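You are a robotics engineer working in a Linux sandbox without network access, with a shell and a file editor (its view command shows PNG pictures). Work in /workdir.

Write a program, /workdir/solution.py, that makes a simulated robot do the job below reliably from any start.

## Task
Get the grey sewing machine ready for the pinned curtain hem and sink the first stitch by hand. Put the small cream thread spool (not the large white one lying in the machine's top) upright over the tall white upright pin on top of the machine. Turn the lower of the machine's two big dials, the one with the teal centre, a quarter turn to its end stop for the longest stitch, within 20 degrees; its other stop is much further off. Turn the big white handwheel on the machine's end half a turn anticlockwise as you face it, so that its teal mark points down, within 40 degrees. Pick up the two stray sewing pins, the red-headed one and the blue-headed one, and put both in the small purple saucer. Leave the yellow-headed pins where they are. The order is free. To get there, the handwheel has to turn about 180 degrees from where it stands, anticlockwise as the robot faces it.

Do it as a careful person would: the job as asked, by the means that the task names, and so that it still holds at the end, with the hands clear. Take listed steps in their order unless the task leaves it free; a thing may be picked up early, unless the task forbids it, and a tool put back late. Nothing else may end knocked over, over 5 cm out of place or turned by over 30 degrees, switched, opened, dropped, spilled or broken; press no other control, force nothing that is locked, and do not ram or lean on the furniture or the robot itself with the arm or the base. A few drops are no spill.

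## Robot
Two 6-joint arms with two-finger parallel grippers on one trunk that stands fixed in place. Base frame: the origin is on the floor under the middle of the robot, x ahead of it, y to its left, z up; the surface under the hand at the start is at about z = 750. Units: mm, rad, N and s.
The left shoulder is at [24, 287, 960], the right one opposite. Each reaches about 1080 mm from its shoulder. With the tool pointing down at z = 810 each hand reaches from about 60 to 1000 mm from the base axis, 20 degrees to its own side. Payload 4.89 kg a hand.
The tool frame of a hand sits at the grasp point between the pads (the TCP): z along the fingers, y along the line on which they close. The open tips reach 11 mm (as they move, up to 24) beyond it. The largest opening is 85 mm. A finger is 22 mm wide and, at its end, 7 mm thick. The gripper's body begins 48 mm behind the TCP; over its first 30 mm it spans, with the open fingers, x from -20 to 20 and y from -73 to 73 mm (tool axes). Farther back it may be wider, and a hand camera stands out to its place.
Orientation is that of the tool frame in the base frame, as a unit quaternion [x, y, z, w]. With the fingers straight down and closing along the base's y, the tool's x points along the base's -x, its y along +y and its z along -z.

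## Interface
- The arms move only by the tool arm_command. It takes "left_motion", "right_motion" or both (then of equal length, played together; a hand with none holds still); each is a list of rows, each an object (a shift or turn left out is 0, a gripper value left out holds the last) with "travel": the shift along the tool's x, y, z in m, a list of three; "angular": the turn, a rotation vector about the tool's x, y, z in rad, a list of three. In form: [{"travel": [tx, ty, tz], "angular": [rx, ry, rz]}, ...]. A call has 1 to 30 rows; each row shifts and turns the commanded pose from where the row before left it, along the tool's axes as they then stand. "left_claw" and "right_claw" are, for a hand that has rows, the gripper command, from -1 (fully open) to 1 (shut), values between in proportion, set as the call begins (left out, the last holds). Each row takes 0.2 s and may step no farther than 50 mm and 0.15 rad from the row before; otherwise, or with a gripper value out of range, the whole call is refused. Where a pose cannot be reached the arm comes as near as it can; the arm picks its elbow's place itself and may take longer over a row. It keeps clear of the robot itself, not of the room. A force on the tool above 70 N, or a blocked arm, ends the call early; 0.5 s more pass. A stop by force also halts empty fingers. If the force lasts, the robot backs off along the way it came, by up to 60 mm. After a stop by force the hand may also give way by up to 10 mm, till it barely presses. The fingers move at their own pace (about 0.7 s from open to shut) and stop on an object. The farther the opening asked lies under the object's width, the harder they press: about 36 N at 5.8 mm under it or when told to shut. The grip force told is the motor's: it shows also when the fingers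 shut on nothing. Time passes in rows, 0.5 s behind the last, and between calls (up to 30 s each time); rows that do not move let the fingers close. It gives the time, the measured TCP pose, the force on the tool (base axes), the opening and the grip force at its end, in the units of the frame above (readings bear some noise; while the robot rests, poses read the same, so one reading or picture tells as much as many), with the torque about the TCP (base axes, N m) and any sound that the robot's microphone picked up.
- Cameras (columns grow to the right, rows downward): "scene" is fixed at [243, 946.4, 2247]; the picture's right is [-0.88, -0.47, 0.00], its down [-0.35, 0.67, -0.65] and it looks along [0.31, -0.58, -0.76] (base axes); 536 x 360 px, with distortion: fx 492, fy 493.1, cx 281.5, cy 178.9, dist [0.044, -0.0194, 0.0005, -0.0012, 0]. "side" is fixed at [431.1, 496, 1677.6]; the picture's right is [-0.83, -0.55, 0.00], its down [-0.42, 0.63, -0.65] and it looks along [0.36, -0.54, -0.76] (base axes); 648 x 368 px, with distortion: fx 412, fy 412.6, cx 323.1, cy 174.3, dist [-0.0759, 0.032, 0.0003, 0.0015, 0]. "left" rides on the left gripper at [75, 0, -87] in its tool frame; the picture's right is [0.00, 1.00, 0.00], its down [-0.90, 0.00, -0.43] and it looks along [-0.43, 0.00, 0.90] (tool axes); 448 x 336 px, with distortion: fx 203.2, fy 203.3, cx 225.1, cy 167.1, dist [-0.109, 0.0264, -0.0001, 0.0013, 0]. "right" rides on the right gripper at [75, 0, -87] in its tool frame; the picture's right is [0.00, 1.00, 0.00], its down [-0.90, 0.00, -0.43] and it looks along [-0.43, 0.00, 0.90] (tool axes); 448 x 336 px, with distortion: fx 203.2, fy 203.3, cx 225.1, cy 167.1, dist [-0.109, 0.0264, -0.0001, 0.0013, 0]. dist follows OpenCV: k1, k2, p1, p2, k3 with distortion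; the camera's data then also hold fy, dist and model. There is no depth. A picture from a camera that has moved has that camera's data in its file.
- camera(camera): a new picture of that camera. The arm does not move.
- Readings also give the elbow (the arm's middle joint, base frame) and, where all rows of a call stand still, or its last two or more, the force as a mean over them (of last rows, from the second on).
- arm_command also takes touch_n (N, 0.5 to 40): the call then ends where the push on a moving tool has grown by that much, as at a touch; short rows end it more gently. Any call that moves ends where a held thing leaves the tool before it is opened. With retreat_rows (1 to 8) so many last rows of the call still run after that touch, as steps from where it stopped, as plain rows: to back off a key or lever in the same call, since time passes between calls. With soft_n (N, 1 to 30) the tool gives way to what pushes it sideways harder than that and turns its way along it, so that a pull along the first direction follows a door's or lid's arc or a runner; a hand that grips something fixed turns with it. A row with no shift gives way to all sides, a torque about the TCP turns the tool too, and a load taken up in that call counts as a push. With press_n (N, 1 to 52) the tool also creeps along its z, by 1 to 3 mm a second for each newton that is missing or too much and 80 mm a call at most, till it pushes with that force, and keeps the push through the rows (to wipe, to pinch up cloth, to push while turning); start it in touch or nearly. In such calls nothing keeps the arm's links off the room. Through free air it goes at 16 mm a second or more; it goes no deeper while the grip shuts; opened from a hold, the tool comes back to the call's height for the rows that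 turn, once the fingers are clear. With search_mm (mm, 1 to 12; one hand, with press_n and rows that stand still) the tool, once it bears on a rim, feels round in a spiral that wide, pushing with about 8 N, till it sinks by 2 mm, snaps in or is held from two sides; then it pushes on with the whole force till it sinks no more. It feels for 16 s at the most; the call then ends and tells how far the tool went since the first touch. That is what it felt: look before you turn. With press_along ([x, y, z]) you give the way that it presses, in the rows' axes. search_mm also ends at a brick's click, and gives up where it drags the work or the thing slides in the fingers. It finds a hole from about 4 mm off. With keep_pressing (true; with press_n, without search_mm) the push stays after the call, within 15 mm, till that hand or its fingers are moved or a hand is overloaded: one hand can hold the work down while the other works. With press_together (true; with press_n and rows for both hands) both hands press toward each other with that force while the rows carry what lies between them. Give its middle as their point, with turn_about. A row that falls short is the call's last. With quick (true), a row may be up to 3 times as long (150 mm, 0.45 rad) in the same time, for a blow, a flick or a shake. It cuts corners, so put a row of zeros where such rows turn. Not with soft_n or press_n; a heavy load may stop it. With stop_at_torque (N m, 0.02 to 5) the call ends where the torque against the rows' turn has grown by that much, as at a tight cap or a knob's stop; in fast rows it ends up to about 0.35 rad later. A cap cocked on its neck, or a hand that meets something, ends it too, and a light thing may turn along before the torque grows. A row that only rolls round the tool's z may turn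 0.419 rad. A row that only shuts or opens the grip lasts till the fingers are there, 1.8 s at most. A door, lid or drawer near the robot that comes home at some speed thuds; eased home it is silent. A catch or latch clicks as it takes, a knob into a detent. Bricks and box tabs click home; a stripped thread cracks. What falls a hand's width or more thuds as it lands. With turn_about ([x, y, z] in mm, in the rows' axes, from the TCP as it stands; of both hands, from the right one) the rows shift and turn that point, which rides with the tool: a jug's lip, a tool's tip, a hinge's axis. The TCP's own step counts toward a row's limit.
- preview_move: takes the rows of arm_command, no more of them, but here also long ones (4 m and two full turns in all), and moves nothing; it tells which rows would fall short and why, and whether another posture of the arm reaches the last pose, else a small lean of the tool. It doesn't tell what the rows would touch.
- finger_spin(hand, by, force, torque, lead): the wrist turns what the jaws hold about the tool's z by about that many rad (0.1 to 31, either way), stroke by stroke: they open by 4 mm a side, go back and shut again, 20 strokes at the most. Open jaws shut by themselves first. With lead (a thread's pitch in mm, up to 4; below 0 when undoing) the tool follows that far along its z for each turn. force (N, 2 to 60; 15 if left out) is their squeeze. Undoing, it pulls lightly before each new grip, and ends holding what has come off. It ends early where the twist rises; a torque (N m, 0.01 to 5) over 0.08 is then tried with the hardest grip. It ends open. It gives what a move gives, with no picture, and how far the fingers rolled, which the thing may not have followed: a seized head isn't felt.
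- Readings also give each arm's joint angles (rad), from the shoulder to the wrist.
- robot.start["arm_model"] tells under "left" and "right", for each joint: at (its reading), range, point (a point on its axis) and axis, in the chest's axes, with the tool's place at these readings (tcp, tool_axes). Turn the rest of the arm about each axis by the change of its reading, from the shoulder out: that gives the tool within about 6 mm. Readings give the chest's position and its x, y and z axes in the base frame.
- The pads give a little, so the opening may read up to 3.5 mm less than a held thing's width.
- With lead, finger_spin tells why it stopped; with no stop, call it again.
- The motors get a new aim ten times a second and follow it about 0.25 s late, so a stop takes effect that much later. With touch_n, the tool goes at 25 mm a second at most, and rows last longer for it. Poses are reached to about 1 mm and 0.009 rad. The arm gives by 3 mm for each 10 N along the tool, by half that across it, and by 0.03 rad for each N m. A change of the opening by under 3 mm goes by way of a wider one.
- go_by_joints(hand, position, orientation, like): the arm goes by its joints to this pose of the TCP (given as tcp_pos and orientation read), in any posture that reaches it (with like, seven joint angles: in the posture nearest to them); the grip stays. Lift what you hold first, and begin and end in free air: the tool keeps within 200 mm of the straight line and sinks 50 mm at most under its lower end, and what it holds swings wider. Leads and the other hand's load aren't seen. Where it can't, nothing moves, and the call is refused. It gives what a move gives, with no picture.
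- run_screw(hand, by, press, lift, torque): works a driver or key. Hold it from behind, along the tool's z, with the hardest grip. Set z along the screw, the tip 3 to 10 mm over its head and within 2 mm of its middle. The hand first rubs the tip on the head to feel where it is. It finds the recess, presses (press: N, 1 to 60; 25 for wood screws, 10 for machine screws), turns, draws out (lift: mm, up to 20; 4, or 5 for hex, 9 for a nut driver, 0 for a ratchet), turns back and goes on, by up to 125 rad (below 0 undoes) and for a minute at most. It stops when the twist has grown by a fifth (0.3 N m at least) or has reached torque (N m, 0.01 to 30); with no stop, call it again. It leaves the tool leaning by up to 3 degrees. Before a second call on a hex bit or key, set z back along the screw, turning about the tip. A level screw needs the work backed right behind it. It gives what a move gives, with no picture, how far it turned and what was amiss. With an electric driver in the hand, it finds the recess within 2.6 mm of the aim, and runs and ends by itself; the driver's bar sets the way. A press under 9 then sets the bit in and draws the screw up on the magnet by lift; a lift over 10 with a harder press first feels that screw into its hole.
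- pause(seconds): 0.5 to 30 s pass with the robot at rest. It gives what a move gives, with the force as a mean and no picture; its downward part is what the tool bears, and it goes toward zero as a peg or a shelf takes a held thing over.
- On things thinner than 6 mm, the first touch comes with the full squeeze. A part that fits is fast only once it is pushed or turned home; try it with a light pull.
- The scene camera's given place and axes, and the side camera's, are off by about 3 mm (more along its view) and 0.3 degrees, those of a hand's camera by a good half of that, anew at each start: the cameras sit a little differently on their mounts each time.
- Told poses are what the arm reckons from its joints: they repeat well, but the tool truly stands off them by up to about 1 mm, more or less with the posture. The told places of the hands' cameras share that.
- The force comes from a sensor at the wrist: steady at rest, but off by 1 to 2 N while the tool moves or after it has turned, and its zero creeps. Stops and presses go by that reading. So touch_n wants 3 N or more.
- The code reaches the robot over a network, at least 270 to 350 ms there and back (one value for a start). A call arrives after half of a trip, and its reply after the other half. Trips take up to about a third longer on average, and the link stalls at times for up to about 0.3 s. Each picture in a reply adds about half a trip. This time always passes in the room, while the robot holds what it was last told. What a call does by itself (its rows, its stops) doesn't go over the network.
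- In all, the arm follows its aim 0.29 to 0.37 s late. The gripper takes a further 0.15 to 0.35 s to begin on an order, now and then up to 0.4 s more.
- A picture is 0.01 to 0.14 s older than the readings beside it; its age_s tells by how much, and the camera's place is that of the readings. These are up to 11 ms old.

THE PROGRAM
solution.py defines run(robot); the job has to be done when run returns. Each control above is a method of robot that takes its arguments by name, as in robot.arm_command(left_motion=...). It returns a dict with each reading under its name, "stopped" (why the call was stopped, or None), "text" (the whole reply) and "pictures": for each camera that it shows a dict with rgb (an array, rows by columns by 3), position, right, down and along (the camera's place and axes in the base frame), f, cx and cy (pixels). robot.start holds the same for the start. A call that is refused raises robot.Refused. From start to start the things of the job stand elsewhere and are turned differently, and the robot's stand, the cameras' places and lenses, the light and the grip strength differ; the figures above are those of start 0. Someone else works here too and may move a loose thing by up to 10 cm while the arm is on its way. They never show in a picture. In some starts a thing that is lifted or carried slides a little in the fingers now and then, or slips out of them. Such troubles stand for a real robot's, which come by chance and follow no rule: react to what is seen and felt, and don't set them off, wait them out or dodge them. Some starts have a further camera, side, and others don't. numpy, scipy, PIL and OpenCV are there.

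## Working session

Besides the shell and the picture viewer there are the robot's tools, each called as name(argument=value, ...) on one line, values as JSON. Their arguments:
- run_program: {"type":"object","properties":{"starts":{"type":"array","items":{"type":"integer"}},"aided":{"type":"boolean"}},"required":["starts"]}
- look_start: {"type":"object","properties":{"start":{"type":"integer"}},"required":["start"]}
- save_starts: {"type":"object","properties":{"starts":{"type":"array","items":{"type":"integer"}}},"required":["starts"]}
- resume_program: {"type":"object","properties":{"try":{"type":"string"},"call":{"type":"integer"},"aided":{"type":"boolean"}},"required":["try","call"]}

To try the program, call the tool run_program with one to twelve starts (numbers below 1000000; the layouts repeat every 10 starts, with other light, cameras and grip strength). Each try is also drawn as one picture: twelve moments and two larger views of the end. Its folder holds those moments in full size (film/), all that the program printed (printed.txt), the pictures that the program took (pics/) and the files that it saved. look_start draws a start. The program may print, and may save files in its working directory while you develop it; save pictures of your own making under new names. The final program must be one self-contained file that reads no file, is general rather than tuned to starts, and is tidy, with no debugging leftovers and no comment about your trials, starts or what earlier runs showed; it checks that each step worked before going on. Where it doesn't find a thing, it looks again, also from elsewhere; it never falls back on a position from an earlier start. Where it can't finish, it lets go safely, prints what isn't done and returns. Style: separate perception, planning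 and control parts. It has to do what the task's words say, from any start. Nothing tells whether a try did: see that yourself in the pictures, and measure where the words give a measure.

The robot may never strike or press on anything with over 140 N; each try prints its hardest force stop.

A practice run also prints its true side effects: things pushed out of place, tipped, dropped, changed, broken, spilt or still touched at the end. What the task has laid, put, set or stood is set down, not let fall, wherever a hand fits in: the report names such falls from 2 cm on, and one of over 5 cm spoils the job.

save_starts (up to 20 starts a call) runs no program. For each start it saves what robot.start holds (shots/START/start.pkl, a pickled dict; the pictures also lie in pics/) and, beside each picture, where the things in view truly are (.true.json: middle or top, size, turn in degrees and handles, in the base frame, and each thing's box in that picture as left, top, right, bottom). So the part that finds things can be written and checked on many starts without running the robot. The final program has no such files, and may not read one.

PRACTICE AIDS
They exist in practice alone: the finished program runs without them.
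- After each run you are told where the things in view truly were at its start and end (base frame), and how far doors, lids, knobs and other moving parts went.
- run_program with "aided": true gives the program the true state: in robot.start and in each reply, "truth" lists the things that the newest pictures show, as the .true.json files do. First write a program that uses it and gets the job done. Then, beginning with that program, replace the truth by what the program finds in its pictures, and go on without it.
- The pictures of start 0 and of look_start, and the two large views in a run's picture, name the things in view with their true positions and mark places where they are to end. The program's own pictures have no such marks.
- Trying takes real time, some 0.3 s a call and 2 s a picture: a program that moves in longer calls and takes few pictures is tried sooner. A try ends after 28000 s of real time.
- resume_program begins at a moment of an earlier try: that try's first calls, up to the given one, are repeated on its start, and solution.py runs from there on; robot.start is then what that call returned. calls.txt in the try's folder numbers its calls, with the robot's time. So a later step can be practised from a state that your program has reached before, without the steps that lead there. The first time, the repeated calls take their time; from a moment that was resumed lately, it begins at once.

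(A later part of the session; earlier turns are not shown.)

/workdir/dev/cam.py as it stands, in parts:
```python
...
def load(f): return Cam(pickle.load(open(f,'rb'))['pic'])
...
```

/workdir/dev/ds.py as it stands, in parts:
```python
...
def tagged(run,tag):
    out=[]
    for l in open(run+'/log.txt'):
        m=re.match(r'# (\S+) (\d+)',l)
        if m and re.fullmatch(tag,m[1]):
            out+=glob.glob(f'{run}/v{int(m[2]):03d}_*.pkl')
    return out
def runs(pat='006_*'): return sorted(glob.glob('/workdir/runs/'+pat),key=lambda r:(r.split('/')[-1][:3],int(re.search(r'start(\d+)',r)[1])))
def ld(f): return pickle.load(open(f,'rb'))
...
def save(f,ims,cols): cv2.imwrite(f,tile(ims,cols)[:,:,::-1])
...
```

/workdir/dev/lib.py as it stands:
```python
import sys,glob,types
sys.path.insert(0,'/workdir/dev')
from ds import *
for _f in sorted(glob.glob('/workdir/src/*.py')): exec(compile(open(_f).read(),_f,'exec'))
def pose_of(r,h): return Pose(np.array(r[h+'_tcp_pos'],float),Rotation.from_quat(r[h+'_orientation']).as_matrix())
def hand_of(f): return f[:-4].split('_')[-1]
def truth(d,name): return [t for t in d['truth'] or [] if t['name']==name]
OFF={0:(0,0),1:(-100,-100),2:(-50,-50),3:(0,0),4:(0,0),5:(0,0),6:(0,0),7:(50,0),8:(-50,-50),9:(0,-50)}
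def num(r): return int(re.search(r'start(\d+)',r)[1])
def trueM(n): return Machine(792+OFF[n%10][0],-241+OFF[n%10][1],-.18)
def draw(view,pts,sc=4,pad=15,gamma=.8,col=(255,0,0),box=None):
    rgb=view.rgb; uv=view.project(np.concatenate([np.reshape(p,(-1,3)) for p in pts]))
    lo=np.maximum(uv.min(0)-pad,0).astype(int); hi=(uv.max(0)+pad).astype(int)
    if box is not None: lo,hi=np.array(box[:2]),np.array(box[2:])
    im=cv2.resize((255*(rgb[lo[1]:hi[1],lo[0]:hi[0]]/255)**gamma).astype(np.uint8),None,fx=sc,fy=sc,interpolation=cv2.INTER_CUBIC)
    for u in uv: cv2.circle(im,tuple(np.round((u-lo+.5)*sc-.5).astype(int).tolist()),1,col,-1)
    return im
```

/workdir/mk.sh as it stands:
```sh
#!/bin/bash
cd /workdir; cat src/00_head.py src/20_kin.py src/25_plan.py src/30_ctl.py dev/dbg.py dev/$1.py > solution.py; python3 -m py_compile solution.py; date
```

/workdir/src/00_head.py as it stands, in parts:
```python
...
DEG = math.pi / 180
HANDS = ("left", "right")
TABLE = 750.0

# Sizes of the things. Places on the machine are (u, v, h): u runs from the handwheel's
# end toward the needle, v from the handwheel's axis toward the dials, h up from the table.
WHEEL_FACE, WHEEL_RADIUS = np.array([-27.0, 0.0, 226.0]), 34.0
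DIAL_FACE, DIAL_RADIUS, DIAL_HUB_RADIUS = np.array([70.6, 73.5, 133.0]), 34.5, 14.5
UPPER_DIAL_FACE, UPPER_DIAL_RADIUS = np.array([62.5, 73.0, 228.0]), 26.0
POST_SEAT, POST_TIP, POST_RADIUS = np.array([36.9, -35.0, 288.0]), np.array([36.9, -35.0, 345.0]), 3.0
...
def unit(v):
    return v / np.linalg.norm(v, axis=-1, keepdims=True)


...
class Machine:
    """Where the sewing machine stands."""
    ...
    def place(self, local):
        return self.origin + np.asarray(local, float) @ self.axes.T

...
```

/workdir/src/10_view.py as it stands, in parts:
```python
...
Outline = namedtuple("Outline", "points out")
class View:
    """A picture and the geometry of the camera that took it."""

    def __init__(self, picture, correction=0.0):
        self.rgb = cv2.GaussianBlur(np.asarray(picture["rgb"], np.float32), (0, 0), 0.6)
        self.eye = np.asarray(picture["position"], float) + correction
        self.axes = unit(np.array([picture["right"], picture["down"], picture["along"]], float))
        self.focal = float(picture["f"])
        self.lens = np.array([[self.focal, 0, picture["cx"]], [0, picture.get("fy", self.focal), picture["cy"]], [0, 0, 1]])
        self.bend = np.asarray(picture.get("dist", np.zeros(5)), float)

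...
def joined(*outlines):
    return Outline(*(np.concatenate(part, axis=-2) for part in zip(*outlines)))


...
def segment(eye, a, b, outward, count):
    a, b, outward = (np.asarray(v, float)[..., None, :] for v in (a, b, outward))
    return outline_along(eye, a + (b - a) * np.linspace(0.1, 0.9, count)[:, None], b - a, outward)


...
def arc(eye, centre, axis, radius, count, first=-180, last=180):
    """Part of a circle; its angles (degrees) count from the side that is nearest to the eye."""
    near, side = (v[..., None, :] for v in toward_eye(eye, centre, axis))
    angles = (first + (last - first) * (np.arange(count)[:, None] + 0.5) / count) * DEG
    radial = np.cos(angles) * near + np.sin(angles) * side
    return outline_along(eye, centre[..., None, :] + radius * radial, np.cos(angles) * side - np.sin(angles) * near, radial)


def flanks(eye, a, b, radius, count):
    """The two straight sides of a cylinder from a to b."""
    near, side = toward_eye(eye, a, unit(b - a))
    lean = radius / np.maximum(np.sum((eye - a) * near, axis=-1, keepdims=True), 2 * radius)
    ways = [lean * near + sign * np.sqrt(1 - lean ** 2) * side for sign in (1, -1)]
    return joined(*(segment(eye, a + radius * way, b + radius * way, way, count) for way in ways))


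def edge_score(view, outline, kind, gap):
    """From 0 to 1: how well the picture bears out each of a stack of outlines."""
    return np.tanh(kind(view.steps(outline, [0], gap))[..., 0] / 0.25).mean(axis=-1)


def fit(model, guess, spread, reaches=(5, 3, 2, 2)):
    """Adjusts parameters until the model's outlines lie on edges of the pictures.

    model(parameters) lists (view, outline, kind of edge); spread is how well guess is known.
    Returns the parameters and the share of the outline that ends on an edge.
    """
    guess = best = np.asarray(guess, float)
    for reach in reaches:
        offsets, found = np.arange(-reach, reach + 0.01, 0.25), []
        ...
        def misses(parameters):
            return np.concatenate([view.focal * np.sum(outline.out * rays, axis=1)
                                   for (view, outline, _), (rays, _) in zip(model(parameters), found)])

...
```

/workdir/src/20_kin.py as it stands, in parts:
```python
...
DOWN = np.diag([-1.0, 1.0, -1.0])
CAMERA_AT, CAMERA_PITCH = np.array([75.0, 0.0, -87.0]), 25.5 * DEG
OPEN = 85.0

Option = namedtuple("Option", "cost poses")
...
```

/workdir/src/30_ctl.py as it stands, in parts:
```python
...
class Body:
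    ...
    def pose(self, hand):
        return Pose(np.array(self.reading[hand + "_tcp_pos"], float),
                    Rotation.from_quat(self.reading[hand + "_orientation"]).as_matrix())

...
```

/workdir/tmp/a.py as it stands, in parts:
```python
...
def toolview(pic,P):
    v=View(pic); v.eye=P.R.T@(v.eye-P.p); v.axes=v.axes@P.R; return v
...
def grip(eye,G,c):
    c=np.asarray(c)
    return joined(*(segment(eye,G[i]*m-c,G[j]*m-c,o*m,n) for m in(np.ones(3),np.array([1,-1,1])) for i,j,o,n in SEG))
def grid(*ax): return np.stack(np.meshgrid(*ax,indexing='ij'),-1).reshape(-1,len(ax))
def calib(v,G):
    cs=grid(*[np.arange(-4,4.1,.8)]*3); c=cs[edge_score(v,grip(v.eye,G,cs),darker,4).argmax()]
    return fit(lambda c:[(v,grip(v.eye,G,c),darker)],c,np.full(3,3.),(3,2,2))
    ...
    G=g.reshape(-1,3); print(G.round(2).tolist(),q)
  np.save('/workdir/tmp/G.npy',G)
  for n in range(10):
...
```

```bash
cd /workdir && python3 - <<'E'
s=open('src/10_view.py').read()
s=s.replace('def __init__(self, picture, correction=0.0):','def __init__(self, picture, eye=None):').replace('np.asarray(picture["position"], float) + correction','np.asarray(picture["position"] if eye is None else eye, float)')
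s=s.replace('''def fit(model''','''def grid(*ranges):
    return np.stack(np.meshgrid(*ranges, indexing="ij"), axis=-1).reshape(-1, len(ranges))


def fit(model''')
s+='''def find_mount(picture, pose):
    """The true place of a hand's camera in the tool frame, from how the open gripper shows in its picture."""
    edges = [((25.2, 0, -59.5), (25.2, 6, -57.8), Z, 6), ((25.2, 6, -57.8), (25.2, 11.8, -57.8), Z, 6),
             ((25.2, 11.8, -57.8), (25.2, 11.8, -59.7), Y, 4), ((25.2, 11.8, -59.7), (25.2, 15.2, -61.4), Z, 4),
             ((20.3, 17.7, -63.4), (20.3, 31.2, -47.7), -Y, 12),
             ((-10.5, 42.6, -24.3), (-10.5, 42.6, 10.3), -X, 8), ((-10.5, 42.6, 10.3), (11.3, 42.6, 10.3), Z, 6)]
    view = View(picture, pose.p + pose.R @ CAMERA_AT)

    def gripper(mount):
        points, out = joined(*(segment(mount, side * a, side * b, side * outward, count)
                               for side in (X + Y + Z, X - Y + Z) for a, b, outward, count in edges))
        return Outline(view.eye + (points - mount[..., None, :]) @ pose.R.T, out @ pose.R.T)

    mounts = CAMERA_AT + grid(*[np.arange(-5, 5.1)] * 3)
    guess = mounts[edge_score(view, gripper(mounts), darker, 5).argmax()]
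    mount, support = fit(lambda mount: [(view, gripper(mount), darker)], guess, np.full(3, 3.0), (4, 2, 2))
    return mount if support > 0.7 else None


'''
open('src/10_view.py','w').write(s)
s=open('src/20_kin.py').read()
s=s.replace('CAMERA_AT, CAMERA_PITCH = np.array([75.0, 0.0, -87.0]), 25.5 * DEG\nOPEN = 85.0\n',''); open('src/20_kin.py','w').write(s)
s=open('src/00_head.py').read()
s=s.replace('TABLE = 750.0\n','TABLE = 750.0\nOPEN = 85.0\nCAMERA_AT, CAMERA_PITCH = np.array([75.0, 0.0, -87.5]), 25.5 * DEG\n'); open('src/00_head.py','w').write(s)
E
cat >> dev/lib.py <<'E'
_mounts={}
def mount(run,h):
    k=(run,h)
    if k not in _mounts:
        ms=[]
        for f in sorted(glob.glob(f'{run}/v*_{h}.pkl')):
            d=ld(f)
            if d['last'] and d['last'][h+'_width']>84:
                m=find_mount(d['pic'],pose_of(d['last'],h))
                if m is not None: ms.append(m)
            if len(ms)>=2: break
        _mounts[k]=np.mean(ms,0) if ms else CAMERA_AT
    return _mounts[k]
def VW(f):
    d=ld(f); h=hand_of(f)
    if h in HANDS: P=pose_of(d['last'],h); v=View(d['pic'],P.p+P.R@mount(os.path.dirname(f),h)); v.P=P
    else: v=View(d['pic'])
    v.d=d; v.f=f; return v
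E
cat > tmp/b.py <<'E'
import sys; sys.path.insert(0,'/workdir/dev')
from lib import *
ims=[]
r=runs()[5]; M=trueM(5)
for tag,what in(('overview','wdp'),('dial','d'),('wheel','w')):
    v=VW(tagged(r,tag)[0]); P=[]
    if 'w' in what: P+=[arc(v.eye,M.place(WHEEL_FACE),-M.u,34,24).points,arc(v.eye,M.place(WHEEL_FACE+[25,0,0]),-M.u,34,12,-90,90).points]
    if 'd' in what: P+=[arc(v.eye,M.place(DIAL_FACE),M.v,34.5,24).points,arc(v.eye,M.place(DIAL_FACE),M.v,14.5,12).points,arc(v.eye,M.place(UPPER_DIAL_FACE),M.v,26,24).points]
    if 'p' in what: P+=[flanks(v.eye,M.place(POST_SEAT),M.place(POST_TIP),3,5).points]
    ims.append(draw(v,P,5 if tag!='wheel' else 6,gamma=1.5 if tag!='wheel' else 1,pad=12))
save('/workdir/tmp/z.png',ims,3)
E
python3 tmp/b.py
```

```text
Traceback (most recent call last):
  File "/workdir/tmp/b.py", line 6, in <module>
    v=VW(tagged(r,tag)[0]); P=[]
  File "/workdir/dev/lib.py", line 33, in VW
    if h in HANDS: P=pose_of(d['last'],h); v=View(d['pic'],P.p+P.R@mount(os.path.dirname(f),h)); v.P=P
                                                                   ~~~~~^^^^^^^^^^^^^^^^^^^^^^
  File "/workdir/dev/lib.py", line 26, in mount
    m=find_mount(d['pic'],pose_of(d['last'],h))
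  File "/workdir/src/10_view.py", line 160, in find_mount
    guess = mounts[edge_score(view, gripper(mounts), darker, 5).argmax()]
                                    ~~~~~~~^^^^^^^^
  File "/workdir/src/10_view.py", line 155, in gripper
    points, out = joined(*(segment(mount, side * a, side * b, side * outward, count)
                  ~~~~~~^^^^^^^^^^^^^^^^^^^^^^^^^^^^^^^^^^^^^^^^^^^^^^^^^^^^^^^^^^^^
  File "/workdir/src/10_view.py", line 155, in <genexpr>
    points, out = joined(*(segment(mount, side * a, side * b, side * outward, count)
                           ~~~~~~~^^^^^^^^^^^^^^^^^^^^^^^^^^^^^^^^^^^^^^^^^^^^^^^^^^
  File "/workdir/src/10_view.py", line 82, in segment
    return outline_along(eye, a + (b - a) * np.linspace(0.1, 0.9, count)[:, None], b - a, outward)
  File "/workdir/src/10_view.py", line 76, in outline_along
    out = unit(np.cross(tangents, points - eye))
                                  ~~~~~~~^~~~~
ValueError: operands could not be broadcast together with shapes (6,3) (1331,3) 
```

View /workdir/tmp/z.png

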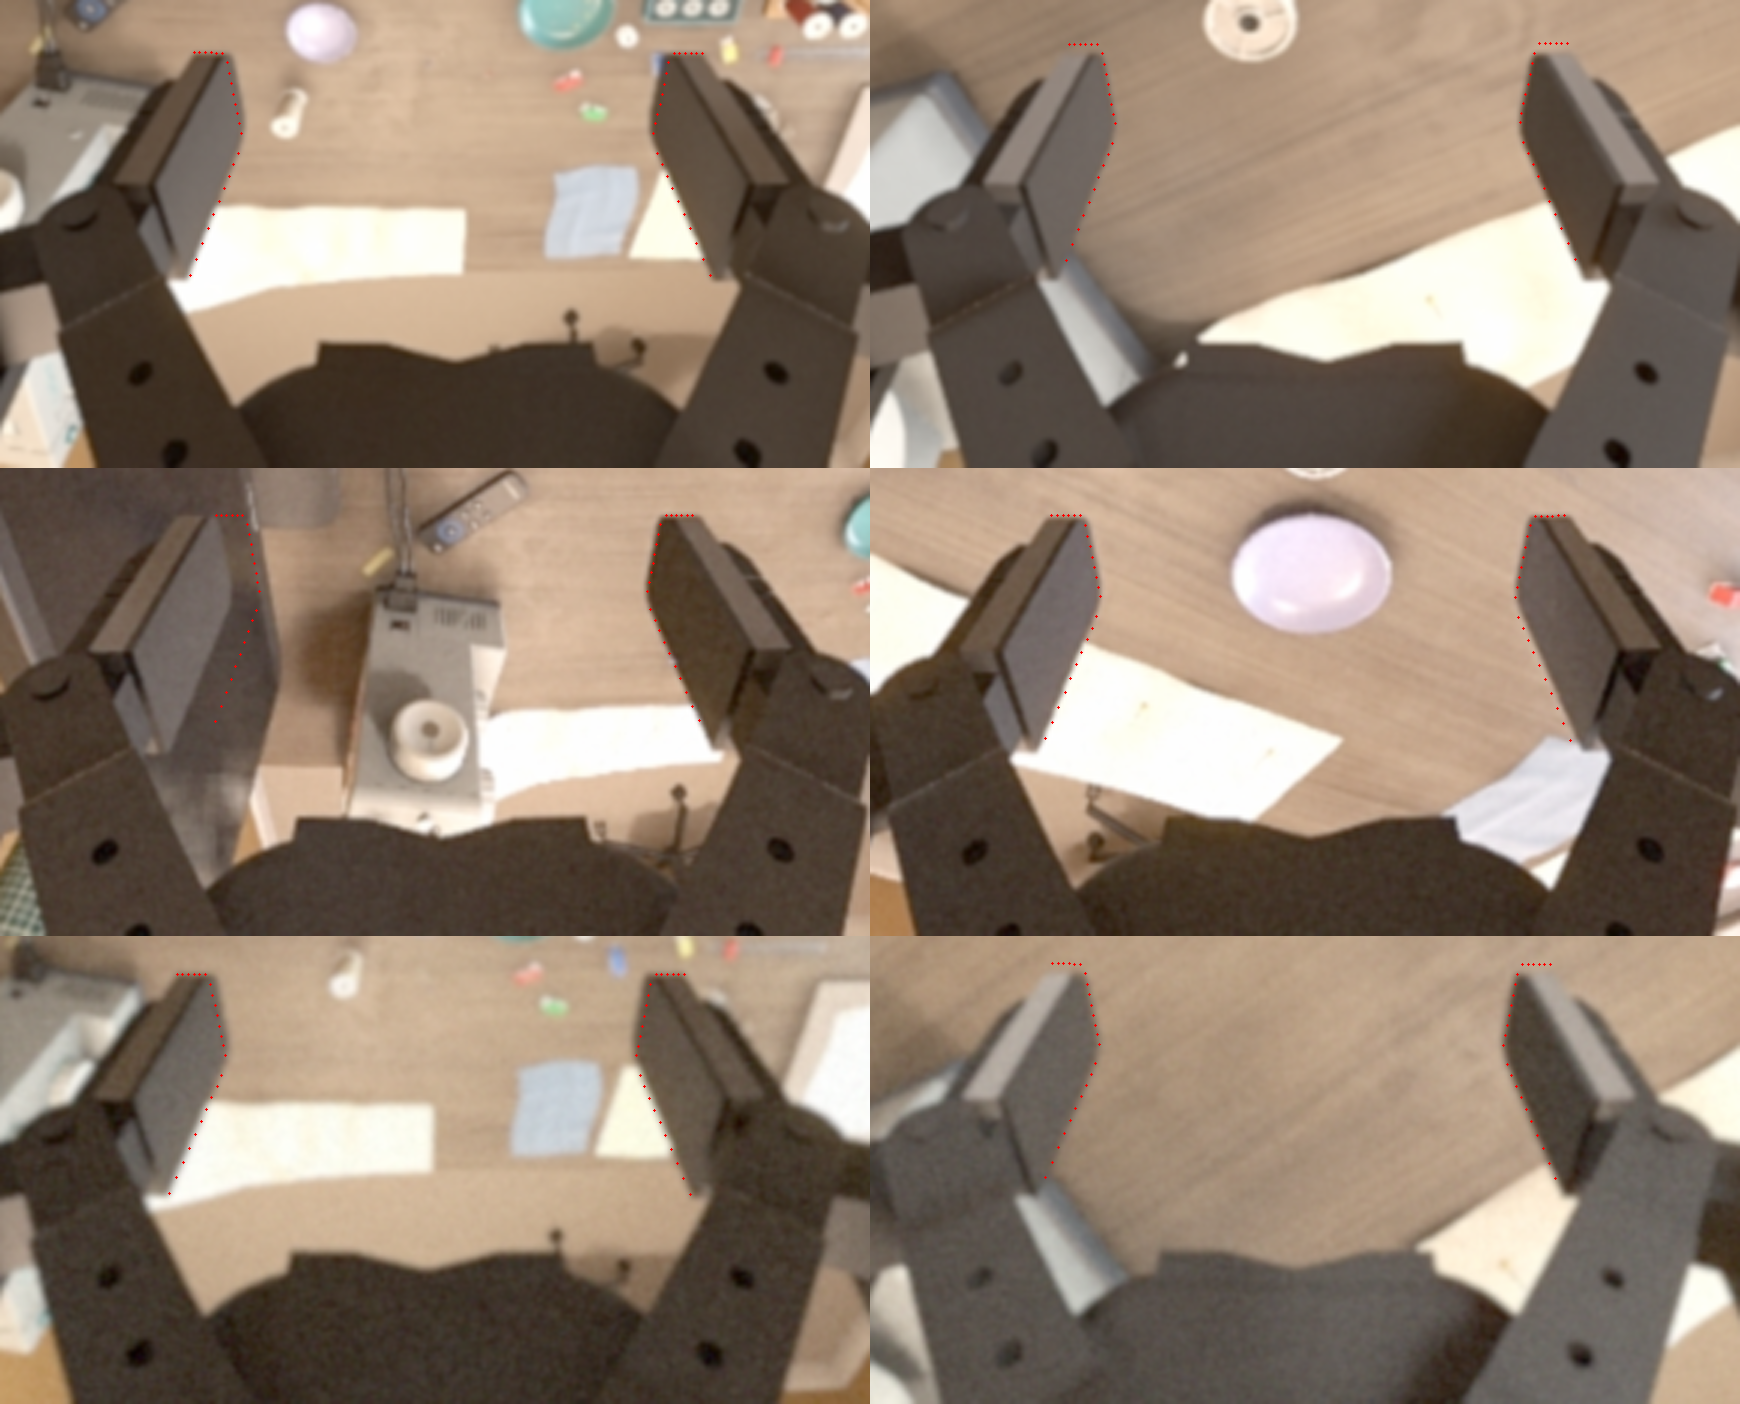

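```bash
cd /workdir && python3 - <<'E'
s=open('src/10_view.py').read()
s=s.replace('''
    def gripper(mount):
        points, out = joined(*(segment(mount, side * a, side * b, side * outward, count)
                               for side in (X + Y + Z, X - Y + Z) for a, b, outward, count in edges))
''','''    points, out = joined(*(segment(CAMERA_AT, side * a, side * b, side * outward, count)
                           for side in (X + Y + Z, X - Y + Z) for a, b, outward, count in edges))

    def gripper(mount):
''')
open('src/10_view.py','w').write(s)
E
rm tmp/z.png; python3 tmp/b.py
```

```text
(no output)
```

View /workdir/tmp/z.png

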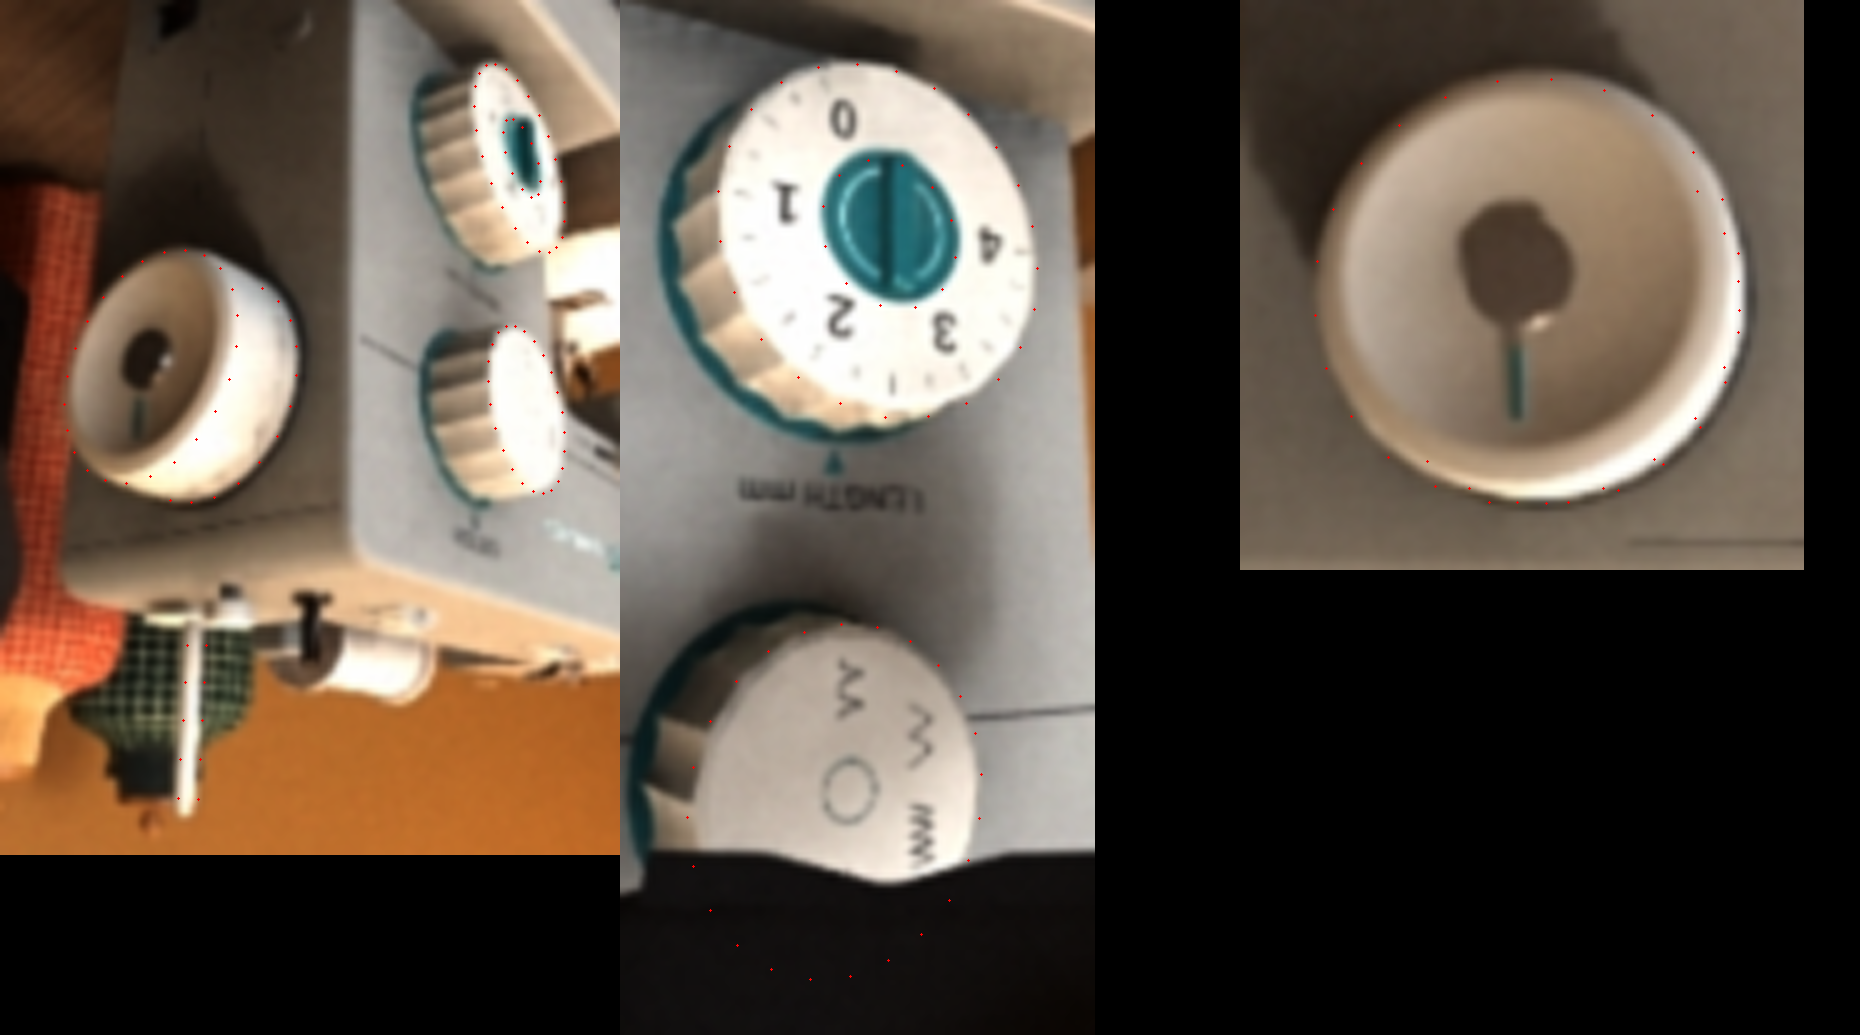

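```bash
cd /workdir && cat > tmp/b.py <<'E'
import sys; sys.path.insert(0,'/workdir/dev')
from lib import *
names='wf wfr wb wbr wv wh du dv dh dr hv hr bv br uu uv uh ur ubr pu pv pr'.split()
g0=np.array([-25,33.5,-2,34,0,226,70.6,73.5,133,34,75,14.5,54.5,35.5,62.5,73,228,25.5,28.5,36.9,-35,3])
def tealer(s): return np.maximum(-s[...,0],0)
def model(v,M,g,tag):
    p=dict(zip(names,g)); e=v.eye; out=[]
    if tag!='dial':
        out+=[(v,joined(arc(e,M.place([p['wf'],p['wv'],p['wh']]),-M.u,p['wfr'],14,95,265),arc(e,M.place([p['wb'],p['wv'],p['wh']]),-M.u,p['wbr'],10,-60,60)),brighter)]
    if tag!='wheel':
        D=lambda y:M.place([p['du'],y,p['dh']]); U=lambda y:M.place([p['uu'],y,p['uh']])
        out+=[(v,arc(e,D(p['dv']),M.v,p['dr'],14,95,265),brighter),(v,joined(arc(e,D(p['hv']),M.v,p['hr'],14),arc(e,D(p['bv']),M.v,p['br'],12,-60,60)),tealer)]
    if tag=='overview':
        out+=[(v,arc(e,U(p['uv']),M.v,p['ur'],10,95,265),brighter),(v,arc(e,U(p['bv']),M.v,p['ubr'],10,-60,60),tealer),(v,flanks(e,M.place([p['pu'],p['pv'],292]),M.place([p['pu'],p['pv'],345]),p['pr'],7),brighter)]
    return out
D=[(VW(tagged(r,t)[0]),trueM(num(r)),t) for r in runs() for t in('overview','dial','wheel')]
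g=g0
for it in range(2):
    g,q=fit(lambda g:sum((model(v,M,g,t) for v,M,t in D),[]),g,np.full(len(g),3.),(3,2)); print(dict(zip(names,g.round(1).tolist())),q)
    E=[]
    for n in range(10):
        M=trueM(n); x0=np.array([*M.origin[:2],M.yaw,750])
        x1,q1=fit(lambda x:model(D[3*n][0],Machine(*x),g,'overview'),x0+[3,-3,.03,0],np.array([10,10,.1,1]))
        x,q=fit(lambda x:sum((model(v,Machine(*x),g,t) for v,_,t in D[3*n:3*n+3]),[]),x0,np.array([10,10,.1,1]))
        print(n,((x1-x0)*[1,1,57,1]).round(1),round(q1,2),((x-x0)*[1,1,57,1]).round(1),round(q,2)); E.append((x,x0))
    m=np.mean([x-x0 for x,x0 in E],0)
    D=[(v,Machine(*(E[i//3][0]-m)),t) for i,(v,_,t) in enumerate(D)]
E
time python3 tmp/b.py
```

```text
{'wf': -25.5, 'wfr': 34.0, 'wb': -2.2, 'wbr': 33.8, 'wv': 1.0, 'wh': 227.8, 'du': 70.6, 'dv': 73.9, 'dh': 134.4, 'dr': 33.4, 'hv': 74.7, 'hr': 14.4, 'bv': 50.3, 'br': 36.9, 'uu': 63.7, 'uv': 74.5, 'uh': 228.8, 'ur': 23.6, 'ubr': 28.4, 'pu': 36.5, 'pv': -35.6, 'pr': 2.9} 0.7157296538352966
0 [ 4.1  0.4  0.4 -0.9] 0.94 [ 2.9  1.4 -0.  -0.3] 0.93
1 [-3.2 -0.7  0.7 -2.3] 0.8 [-1.8 -1.9  0.4 -4.2] 0.91
2 [ 1.1 -0.5  0.3  0.1] 0.97 [ 0.4 -0.   0.2  0.9] 0.98
3 [ 1.3 -0.8  0.2  0.2] 0.84 [ 0.9 -0.3 -0.1  0.6] 0.9
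4 [-0.8 -1.1 -0.1 -0.4] 0.95 [-0.9 -0.7 -0.3 -0.3] 0.96
5 [-1.3  0.8  0.  -1.5] 0.97 [-0.3 -0.2  0.1 -2.6] 0.98
6 [0.4 0.6 0.2 0.2] 0.93 [ 0.6  0.7 -0.   0.1] 0.94
7 [-0.  -0.3  0.   0.1] 0.97 [ 0.  -0.5  0.3  0. ] 0.98
8 [-0.  -1.   0.1  1.3] 0.97 [-0.3 -0.4  0.   1.7] 0.93
9 [-0.9  0.8  0.  -0.5] 0.95 [-0.4  0.3  0.1 -0.6] 0.97
{'wf': -25.7, 'wfr': 34.1, 'wb': -2.1, 'wbr': 33.4, 'wv': 1.2, 'wh': 227.4, 'du': 70.6, 'dv': 73.7, 'dh': 134.1, 'dr': 33.6, 'hv': 74.8, 'hr': 14.5, 'bv': 50.3, 'br': 36.9, 'uu': 63.8, 'uv': 74.7, 'uh': 228.5, 'ur': 22.9, 'ubr': 28.4, 'pu': 36.5, 'pv': -35.3, 'pr': 3.0} 0.9437061548233032
0 [ 4.   0.6  0.3 -0.6] 0.93 [2.9 1.5 0.  0.2] 0.92
1 [-3.2 -0.6  0.5 -2.3] 0.84 [-2.  -1.7  0.3 -3.7] 0.91
2 [ 1.  -0.3  0.1  0.5] 0.96 [0.3 0.2 0.1 1.4] 0.98
3 [ 1.4 -0.8  0.   0.5] 0.83 [ 0.8 -0.2 -0.1  1. ] 0.9
4 [-0.8 -0.9 -0.3 -0. ] 0.94 [-1.  -0.6 -0.4  0.1] 0.95
5 [-1.4  0.9 -0.1 -1.2] 0.97 [-0.4 -0.   0.  -2.1] 0.98
6 [0.4 0.7 0.  0.5] 0.91 [ 0.5  0.9 -0.1  0.6] 0.94
7 [-0.1 -0.1 -0.1  0.5] 0.97 [-0.1 -0.3  0.2  0.4] 0.97
8 [-0.1 -0.8 -0.1  1.6] 0.96 [-0.5 -0.2 -0.1  2.1] 0.95
9 [-1.   1.  -0.1 -0.2] 0.94 [-0.5  0.5 -0.1 -0.1] 0.96
real	0m12.278s
user	0m11.504s
sys	0m1.069s
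```

```bash
cd /workdir && python3 - <<'E'
s=open('tmp/b.py').read(); s=s[:s.index('g=g0\n')]
s+='''
g=np.array(list({'wf': -25.7, 'wfr': 34.1, 'wb': -2.1, 'wbr': 33.4, 'wv': 1.2, 'wh': 227.4, 'du': 70.6, 'dv': 73.7, 'dh': 134.1, 'dr': 33.6, 'hv': 74.8, 'hr': 14.5, 'bv': 50.3, 'br': 36.9, 'uu': 63.8, 'uv': 74.7, 'uh': 228.5, 'ur': 22.9, 'ubr': 28.4, 'pu': 36.5, 'pv': -35.3, 'pr': 3.0}.values()))
if __name__=='__main__':
  A=[]
  for n in range(10):
    M=trueM(n); x0=np.array([*M.origin[:2],M.yaw,750]); row=[]
    off=np.mean([v.d['pic']['position']-(v.P.p+v.P.R@[75.1,0,-87.9]) for v,_,t in D[3*n:3*n+3]],0)
    m=mount(runs()[n],'left')-[75.1,0,-87.9]
    for mode in range(4):
        for v,_,t in D[3*n:3*n+3]: v.eye=v.P.p+v.P.R@([75.1,0,-87.9]+m*(mode%2))+off*(mode//2)
        x,q=fit(lambda x:sum((model(v,Machine(*x),g,t) for v,_,t in D[3*n:3*n+3]),[]),x0,np.array([10,10,.1,5]))
        row+=[(x-x0)[[0,1,3]].round(1),round(q,2)]
    print(n,m.round(1),off.round(1),'|',*row); A.append(row[::2])
  print(np.mean(A,0).round(1),np.std(A,0).round(1))
'''
open('tmp/b.py','w').write(s)
E
python3 tmp/b.py; python3 - <<'E'
import json
for n in range(10):
    t={x['name']:x for x in json.load(open(f'/workdir/shots/{n}/pics/000_scene.true.json'))['things']}
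    if n<2: print(t['handwheel'],t['stitch length dial'])
E
```

```text
0 [-0.1  0.   0.4] [ 0.9 -1.2 -0.1] | [2.8 1.6 0.3] 0.92 [2.9 1.5 0.1] 0.92 [3.8 0.3 0.2] 0.92 [3.8 0.3 0. ] 0.92
1 [-0.1  0.   0.4] [-0.3  0.6  0.3] | [-2.  -1.7 -4. ] 0.91 [-1.9 -1.8 -4.1] 0.91 [-2.3 -1.1 -3.8] 0.91 [-2.2 -1.2 -3.9] 0.91
2 [-0.1  0.   0.4] [ 0.6 -1.3 -0.4] | [0.2 0.4 1.6] 0.97 [0.3 0.2 1.4] 0.98 [ 0.8 -1.   1.2] 0.97 [ 0.9 -1.1  1. ] 0.98
3 [-1.1  0.   0.9] [-0.3  1.   0.1] | [0.5 0.3 0.6] 0.9 [ 0.8 -0.2  1.1] 0.9 [0.1 1.2 0.7] 0.9 [0.5 0.8 1.2] 0.9
4 [-0.1  0.   0.4] [ 0.9 -1.4  0.1] | [-1.1 -0.5  0.3] 0.95 [-1.  -0.6  0.1] 0.95 [-0.2 -1.9  0.3] 0.95 [-0.1 -2.   0.2] 0.95
5 [-0.1  0.   0.4] [ 1.3 -0.7  0.3] | [-0.4 -0.  -2.2] 0.96 [-0.4 -0.1 -2.3] 0.98 [ 0.9 -0.7 -1.8] 0.96 [ 1.  -0.8 -1.9] 0.98
6 [-0.1  0.   0.4] [ 1.1 -0.7 -0.3] | [0.5 0.9 0.7] 0.94 [0.6 0.9 0.6] 0.94 [1.6 0.2 0.4] 0.94 [1.6 0.2 0.3] 0.94
7 [-0.1  0.   0.4] [-0.1  0.8 -0. ] | [-0.2 -0.2  0.6] 0.97 [-0.1 -0.3  0.4] 0.97 [-0.3  0.6  0.6] 0.96 [-0.2  0.5  0.4] 0.97
8 [-0.1  0.   0.4] [ 1.1 -0.8  0.2] | [-0.6  0.   2.4] 0.95 [-0.5 -0.1  2.3] 0.96 [ 0.6 -0.8  2.7] 0.95 [ 0.7 -0.9  2.5] 0.95
9 [-0.1 -1.   0.4] [1.  0.3 0.1] | [ 0.1  1.4 -0. ] 0.94 [-0.5  0.5 -0.2] 0.96 [1.1 1.7 0.1] 0.94 [ 0.5  0.8 -0.1] 0.96
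[[-0.   0.2  0. ]
 [ 0.   0.  -0.1]
 [ 0.6 -0.2  0.1]
 [ 0.6 -0.3 -0. ]] [[1.2 0.9 1.7]
 [1.2 0.8 1.8]
 [1.5 1.1 1.7]
 [1.4 0.9 1.7]]
{'name': 'handwheel', 'centre': [778.0, -239.0, 976.0], 'handles': [[777.0, -238.0, 976.0]], 'moves': 'turns', 'axis': [-0.98, 0.18, 0.0], 'pivot': [792.0, -241.0, 976.0], 'now': 0.0, 'shut_open': [0.0, 360.0], 'box': [296, 128, 312, 148]} {'name': 'stitch length dial', 'centre': [873.0, -191.0, 883.0], 'handles': [[874.0, -189.0, 883.0]], 'moves': 'turns', 'axis': [-0.18, -0.98, 0.0], 'pivot': [871.0, -201.0, 883.0], 'now': 150.0, 'shut_open': [0.0, 240.0], 'box': [267, 146, 284, 164]}
{'name': 'handwheel', 'centre': [678.0, -339.0, 976.0], 'handles': [[677.0, -339.0, 976.0]], 'moves': 'turns', 'axis': [-0.98, 0.18, 0.0], 'pivot': [692.0, -341.0, 976.0], 'now': 0.0, 'shut_open': [0.0, 360.0], 'box': [225, 121, 237, 143]} {'name': 'stitch length dial', 'centre': [773.0, -291.0, 883.0], 'handles': [[773.0, -290.0, 883.0]], 'moves': 'turns', 'axis': [-0.18, -0.98, 0.0], 'pivot': [771.0, -301.0, 883.0], 'now': 150.0, 'shut_open': [0.0, 240.0], 'box': [194, 155, 216, 175]}
```

```bash
cd /workdir && python3 - <<'E'
s=open('src/10_view.py').read()
s=s.replace("np.sum(outline.out * rays, axis=1)","np.sum(outline.out * (rays - unit(outline.points - view.eye)), axis=1)")
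open('src/10_view.py','w').write(s)
E
python3 tmp/b.py
```

```text
0 [ 1.7 -2.1 -1.3] [ 0.9 -1.2 -0.1] | [2.8 1.6 0.3] 0.92 [ 0.8  0.6 -0.3] 0.96 [3.8 0.3 0.2] 0.92 [ 1.8 -0.7 -0.4] 0.96
1 [-0.1  1.  -3. ] [-0.3  0.6  0.3] | [-2.  -1.7 -4. ] 0.91 [-1.6 -0.5 -2.3] 0.92 [-2.3 -1.1 -3.8] 0.91 [-2.   0.2 -2.1] 0.92
2 [ 0.3 -0.3  0.8] [ 0.6 -1.3 -0.4] | [0.2 0.4 1.6] 0.97 [ 0.  -0.1  0.8] 0.98 [ 0.8 -1.   1.2] 0.97 [ 0.6 -1.4  0.4] 0.98
3 [ 0.1 -0.3  0.3] [-0.3  1.   0.1] | [0.5 0.3 0.6] 0.9 [0.3 0.  0.3] 0.9 [0.1 1.2 0.7] 0.9 [0.  0.9 0.4] 0.9
4 [0.2 0.5 0.4] [ 0.9 -1.4  0.1] | [-1.1 -0.5  0.3] 0.95 [-0.7 -0.1 -0.1] 0.95 [-0.2 -1.9  0.3] 0.95 [ 0.2 -1.5 -0.1] 0.95
5 [-1.4 -0.1 -0.2] [ 1.3 -0.7  0.3] | [-0.4 -0.  -2.2] 0.96 [-0.3 -0.3 -0.8] 0.98 [ 0.9 -0.7 -1.8] 0.96 [ 1.  -1.  -0.5] 0.98
6 [-0.7 -0.5  1.9] [ 1.1 -0.7 -0.3] | [0.5 0.9 0.7] 0.94 [0.5 0.2 0.3] 0.95 [1.6 0.2 0.4] 0.94 [ 1.5 -0.4 -0. ] 0.95
7 [-0.6  0.4  1.3] [-0.1  0.8 -0. ] | [-0.2 -0.2  0.6] 0.97 [ 0.4 -0.3  0.4] 0.98 [-0.3  0.6  0.6] 0.96 [0.3 0.5 0.4] 0.98
8 [-1.2  0.   3.4] [ 1.1 -0.8  0.2] | [-0.6  0.   2.4] 0.95 [ 0.2 -0.9  1.6] 0.96 [ 0.6 -0.8  2.7] 0.95 [ 1.3 -1.7  1.8] 0.97
9 [-0.9 -0.4  0.6] [1.  0.3 0.1] | [ 0.1  1.4 -0. ] 0.94 [0.1 0.7 0.4] 0.96 [1.1 1.7 0.1] 0.94 [1.1 1.  0.6] 0.96
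[[-0.   0.2  0. ]
 [-0.  -0.1  0. ]
 [ 0.6 -0.2  0.1]
 [ 0.6 -0.4  0. ]] [[1.2 0.9 1.7]
 [0.7 0.5 1. ]
 [1.5 1.1 1.7]
 [1.  1.  0.9]]
```

```bash
cd /workdir && cat > tmp/c.py <<'E'
from b import *
import a as A
G=np.load('/workdir/tmp/G.npy')
def cal6(f):
    d=ld(f); v=A.toolview(d['pic'],pose_of(d['last'],'left')); c,q=A.calib(v,G)
    def m(x):
        o=A.grip(v.eye,G,x[:3]); R=Rotation.from_rotvec(x[3:]@v.axes).as_matrix()
        return [(v,Outline(v.eye+(o.points-v.eye)@R,o.out@R),darker)]
    x,q=fit(m,[*c,0,0,0],np.array([3,3,3,.01,.01,.01]),(2,2)); return np.r_[x[:3]+v.eye,x[3:]]
for n in range(10):
    M=trueM(n); x0=np.array([*M.origin[:2],M.yaw,750,0,0,0])
    def mm(x):
        out=[]
        for v,_,t in D[3*n:3*n+3]:
            R=Rotation.from_rotvec(x[4:]@v.axes).as_matrix(); piv=v.P.p+v.P.R@[15,0,-45]
            out+=[(v,Outline(piv+(o.points-piv)@R,o.out@R),k) for v,o,k in model(v,Machine(*x[:4]),g,t)]
        return out
    x,q=fit(mm,x0,np.array([.3,.3,.1,.3,.01,.01,.01]))
    print(n,(x-x0)[[0,1,3]].round(1),(x[4:]/DEG).round(2),round(q,2),*[(cal6(f)[3:]/DEG).round(2) for f in tagged(runs()[n],'survey2?')[:3]])
E
python3 tmp/c.py
```

```text
0 [ 0.1 -0.  -0.1] [-0.18 -0.29  0.24] 0.98 [-0.09 -0.41  0.  ] [-0.02 -0.47 -0.1 ] [-0.01 -0.47 -0.08]
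1 [-0.1  0.  -0.2] [-0.63  0.43 -0.01] 0.94 [-0.79  0.16  0.19] [-0.83  0.07 -0.02] [-0.85  0.14  0.05]
2 [-0.2 -0.1  0.3] [ 0.13 -0.07  0.14] 0.98 [ 0.18 -0.15 -0.05] [ 0.2  -0.21 -0.09] [ 0.21 -0.03 -0.07]
3 [ 0.  -0.   0.1] [ 0.1  -0.05 -0.11] 0.9 [ 0.02 -0.03 -0.07] [ 0.15 -0.12 -0.02] [ 0.13 -0.15 -0.13]
4 [-0.1  0.   0. ] [-0.03  0.17 -0.08] 0.96 [ 0.09  0.13 -0.19] [ 0.06  0.13 -0.16] [ 0.24  0.18 -0.27]
5 [-0.  -0.  -0.2] [-0.18  0.12  0.07] 0.99 [-0.28 -0.04 -0.03] [-0.28  0.1  -0.14] [-0.22  0.15 -0.06]
6 [0.1 0.1 0. ] [ 0.05 -0.11  0.12] 0.95 [ 0.23 -0.05 -0.06] [ 0.23 -0.11 -0.02] [ 0.32 -0.14 -0.1 ]
7 [ 0.  -0.1  0. ] [ 0.13 -0.05  0.06] 0.97 [ 0.21  0.05 -0.06] [ 0.24  0.14 -0.09] [0.27 0.14 0.01]
8 [-0.  -0.1  0.3] [0.43 0.06 0.11] 0.97 [ 0.7  -0.08 -0.02] [ 0.66 -0.01  0.03] [ 0.75 -0.03 -0.01]
9 [-0.1  0.   0.1] [ 0.04 -0.14 -0.15] 0.95 [-0.13 -0.33 -0.31] [-0.11 -0.16 -0.22] [-0.09 -0.35 -0.18]
```

```bash
cd /workdir && cat > tmp/c.py <<'E'
from b import *
import a as A
G0=np.load('/workdir/tmp/G.npy'); E0=np.array([75.1,0,-87.9])
def cal6(v,G,c,sp=.01):
    def m(x):
        o=A.grip(v.eye,G,x[:3]); R=Rotation.from_rotvec(x[3:]@v.axes).as_matrix()
        return [(v,Outline(v.eye+(o.points-v.eye)@R,o.out@R),darker)]
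    x,q=fit(m,[*c,0,0,0],np.array([3,3,3,sp,sp,sp]),(3,2)); return np.r_[x[:3]+v.eye-E0,x[3:]],q
V=[]
for n in range(40):
    s=ld(f'/workdir/shots/{n}/start.pkl'); v=A.toolview(s['pictures']['left'],pose_of(s,'left')); V.append((v,A.calib(v,G0)[0]))
for k in(1,1.12,1.25,1.4):
    G=G0.copy(); G[:6]=E0+(G[:6]-E0)*k
    R=[cal6(v,G,c*k) for v,c in V]; Xs=np.array([r[0] for r in R]); T=Xs[:,:3]@V[0][0].axes.T
    print(k,'q',np.mean([r[1] for r in R]).round(3),'Tstd',T.std(0).round(2),'rot mean',(Xs[:,3:].mean(0)/DEG).round(2),'std',(Xs[:,3:].std(0)/DEG).round(2),'corr',np.corrcoef(T[:,1],Xs[:,3])[0,1].round(2),np.corrcoef(T[:,0],Xs[:,4])[0,1].round(2))
E
python3 tmp/c.py
```

```text
1 q 0.945 Tstd [0.78 0.68 1.69] rot mean [ 0.06  0.08 -0.02] std [0.29 0.19 0.11] corr -0.33 0.86
1.12 q 0.947 Tstd [0.88 0.77 1.75] rot mean [ 0.04  0.09 -0.01] std [0.18 0.14 0.1 ] corr -0.61 0.74
1.25 q 0.948 Tstd [0.97 1.01 1.76] rot mean [ 0.01  0.09 -0.01] std [0.1  0.1  0.12] corr -0.3 0.46
1.4 q 0.948 Tstd [1.01 1.19 1.72] rot mean [0.01 0.08 0.  ] std [0.1  0.09 0.15] corr -0.27 0.12
```

```bash
cd /workdir && python3 - <<'E'
s=open('tmp/a.py').read()
s=s.replace("if __name__=='__main__':\n","if __name__=='__main__':\n  G=np.load('/workdir/tmp/G.npy'); E0=np.array([75.1,0,-87.9]); G[:6]=E0+(G[:6]-E0)*1.326\n").replace("np.save('/workdir/tmp/G.npy',G)","np.save('/workdir/tmp/G2.npy',G); sys.exit()")
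open('tmp/a.py','w').write(s)
E
python3 tmp/a.py | tail -2
```

```text
mean [-0.    0.01  0.  ] [1.32 1.07 1.63] L [-0.09 -0.09  0.23] R [-0.05  0.17 -0.25] Q [0.76 0.8  0.91 0.97]
[[8.96, -0.0, -50.34], [8.97, 8.02, -48.18], [8.8, 15.6, -48.07], [8.83, 15.66, -50.66], [8.8, 20.03, -52.68], [8.81, 23.51, -56.09], [19.88, 17.7, -63.45], [19.7, 31.18, -47.75], [-10.6, 42.52, -24.36], [-10.47, 42.53, 10.21], [11.27, 42.63, 10.08]] 0.9608500599861145
```

```bash
cd /workdir && python3 - <<'E'
s=open('src/10_view.py').read()
a=s.index('    edges = [((25.2'); b=s.index('    view = View(picture, pose.p')
s=s[:a]+'''    edges = [((8.9, 0, -50.3), (8.9, 8, -48.1), Z, 6), ((8.9, 8, -48.1), (8.9, 15.6, -48.1), Z, 6),
             ((8.9, 15.6, -48.1), (8.9, 15.6, -50.7), Y, 4), ((19.8, 17.7, -63.4), (19.8, 31.2, -47.8), -Y, 12),
             ((-10.5, 42.5, -24.4), (-10.5, 42.5, 10.2), -X, 8), ((-10.5, 42.5, 10.2), (11.3, 42.6, 10.1), Z, 6)]
'''+s[b:]
open('src/10_view.py','w').write(s)
E
python3 tmp/b.py | cut -d'|' -f2- | cut -c1-62
cat > tmp/c.py <<'E'
from b import *
for it in range(2):
    E=[]
    for n in range(10):
        M=trueM(n); x0=np.array([*M.origin[:2],M.yaw,750])
        x,q=fit(lambda x:sum((model(v,Machine(*x),g,t) for v,_,t in D[3*n:3*n+3]),[]),x0,np.array([10,10,.1,3])); E.append((x,x0))
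    m=np.mean([x-x0 for x,x0 in E],0)
    D2=[(v,Machine(*(E[i//3][0]-m)),t) for i,(v,_,t) in enumerate(D)]
    g,q=fit(lambda g:sum((model(v,M,g,t) for v,M,t in D2),[]),g,np.full(len(g),3.),(2,2))
print(dict(zip(names,g.round(1).tolist())),q)
E
python3 tmp/c.py
```

```text
 [2.8 1.6 0.3] 0.92 [ 0.8  0.4 -0. ] 0.95 [3.8 0.3 0.2] 0.92 [
 [-2.  -1.7 -4. ] 0.91 [-1.4 -0.7 -0.9] 0.92 [-2.3 -1.1 -3.8] 
 [0.2 0.4 1.6] 0.97 [-0.  -0.1  0.6] 0.98 [ 0.8 -1.   1.2] 0.9
 [0.5 0.3 0.6] 0.9 [ 0.3 -0.1  0.3] 0.9 [0.1 1.2 0.7] 0.9 [-0.
 [-1.1 -0.5  0.3] 0.95 [-0.7 -0.1 -0.3] 0.95 [-0.2 -1.9  0.3] 
 [-0.4 -0.  -2.2] 0.96 [-0.2 -0.4 -0.3] 0.99 [ 0.9 -0.7 -1.8] 
 [0.5 0.9 0.7] 0.94 [ 0.4  0.2 -0.1] 0.95 [1.6 0.2 0.4] 0.94 [
 [-0.2 -0.2  0.6] 0.97 [ 0.4 -0.2  0.2] 0.98 [-0.3  0.6  0.6] 
 [-0.6  0.   2.4] 0.95 [ 0.1 -0.8  0.6] 0.97 [ 0.6 -0.8  2.7] 
 [ 0.1  1.4 -0. ] 0.94 [0.  0.6 0.6] 0.96 [1.1 1.7 0.1] 0.94 [
[[-0.   0.2  0. ]
 [-0.  -0.1  0.1]
 [ 0.6 -0.2  0.1]
 [ 0.6 -0.4  0.1]] [[1.2 0.9 1.7]
 [0.6 0.4 0.5]
 [1.5 1.1 1.7]
 [0.9 0.9 0.4]]
{'wf': -25.6, 'wfr': 34.1, 'wb': -2.1, 'wbr': 33.6, 'wv': 1.0, 'wh': 227.4, 'du': 70.5, 'dv': 73.6, 'dh': 134.2, 'dr': 33.6, 'hv': 74.8, 'hr': 14.5, 'bv': 50.2, 'br': 36.8, 'uu': 63.7, 'uv': 74.6, 'uh': 228.6, 'ur': 22.8, 'ubr': 28.4, 'pu': 36.5, 'pv': -35.3, 'pr': 3.0} 0.9549269080162048
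```

```bash
cd /workdir && cat > tmp/c.py <<'E'
import sys; sys.path.insert(0,'/workdir/dev')
from lib import *
ims=[]
def SP(v): return np.array(truth(v.d,'thread spool')[0]['centre'])
for n in(5,1):
  r=runs()[n]
  for tag in('survey','spooltop','spoolpre','lifted','hover','placed'):
    v=VW(tagged(r,tag)[0]); c=SP(v); a,b=c-28*Z,c+28*Z
    P=[arc(v.eye,b,Z,14.5,16).points,arc(v.eye,a,Z,14.5,8,-80,80).points,flanks(v.eye,a,b,14.5,5).points]
    if tag=='hover': M=trueM(n); P+=[flanks(v.eye,M.place(POST_SEAT),M.place(POST_TIP),3,5).points,arc(v.eye,M.place(POST_SEAT),Z,15,16).points]
    im=draw(v,P,5,pad=10); s=min(480/im.shape[0],320/im.shape[1]); ims.append(draw(v,P,5*s,pad=10))
save('/workdir/tmp/z.png',ims,6)
E
python3 tmp/c.py
```

```text
(no output)
```

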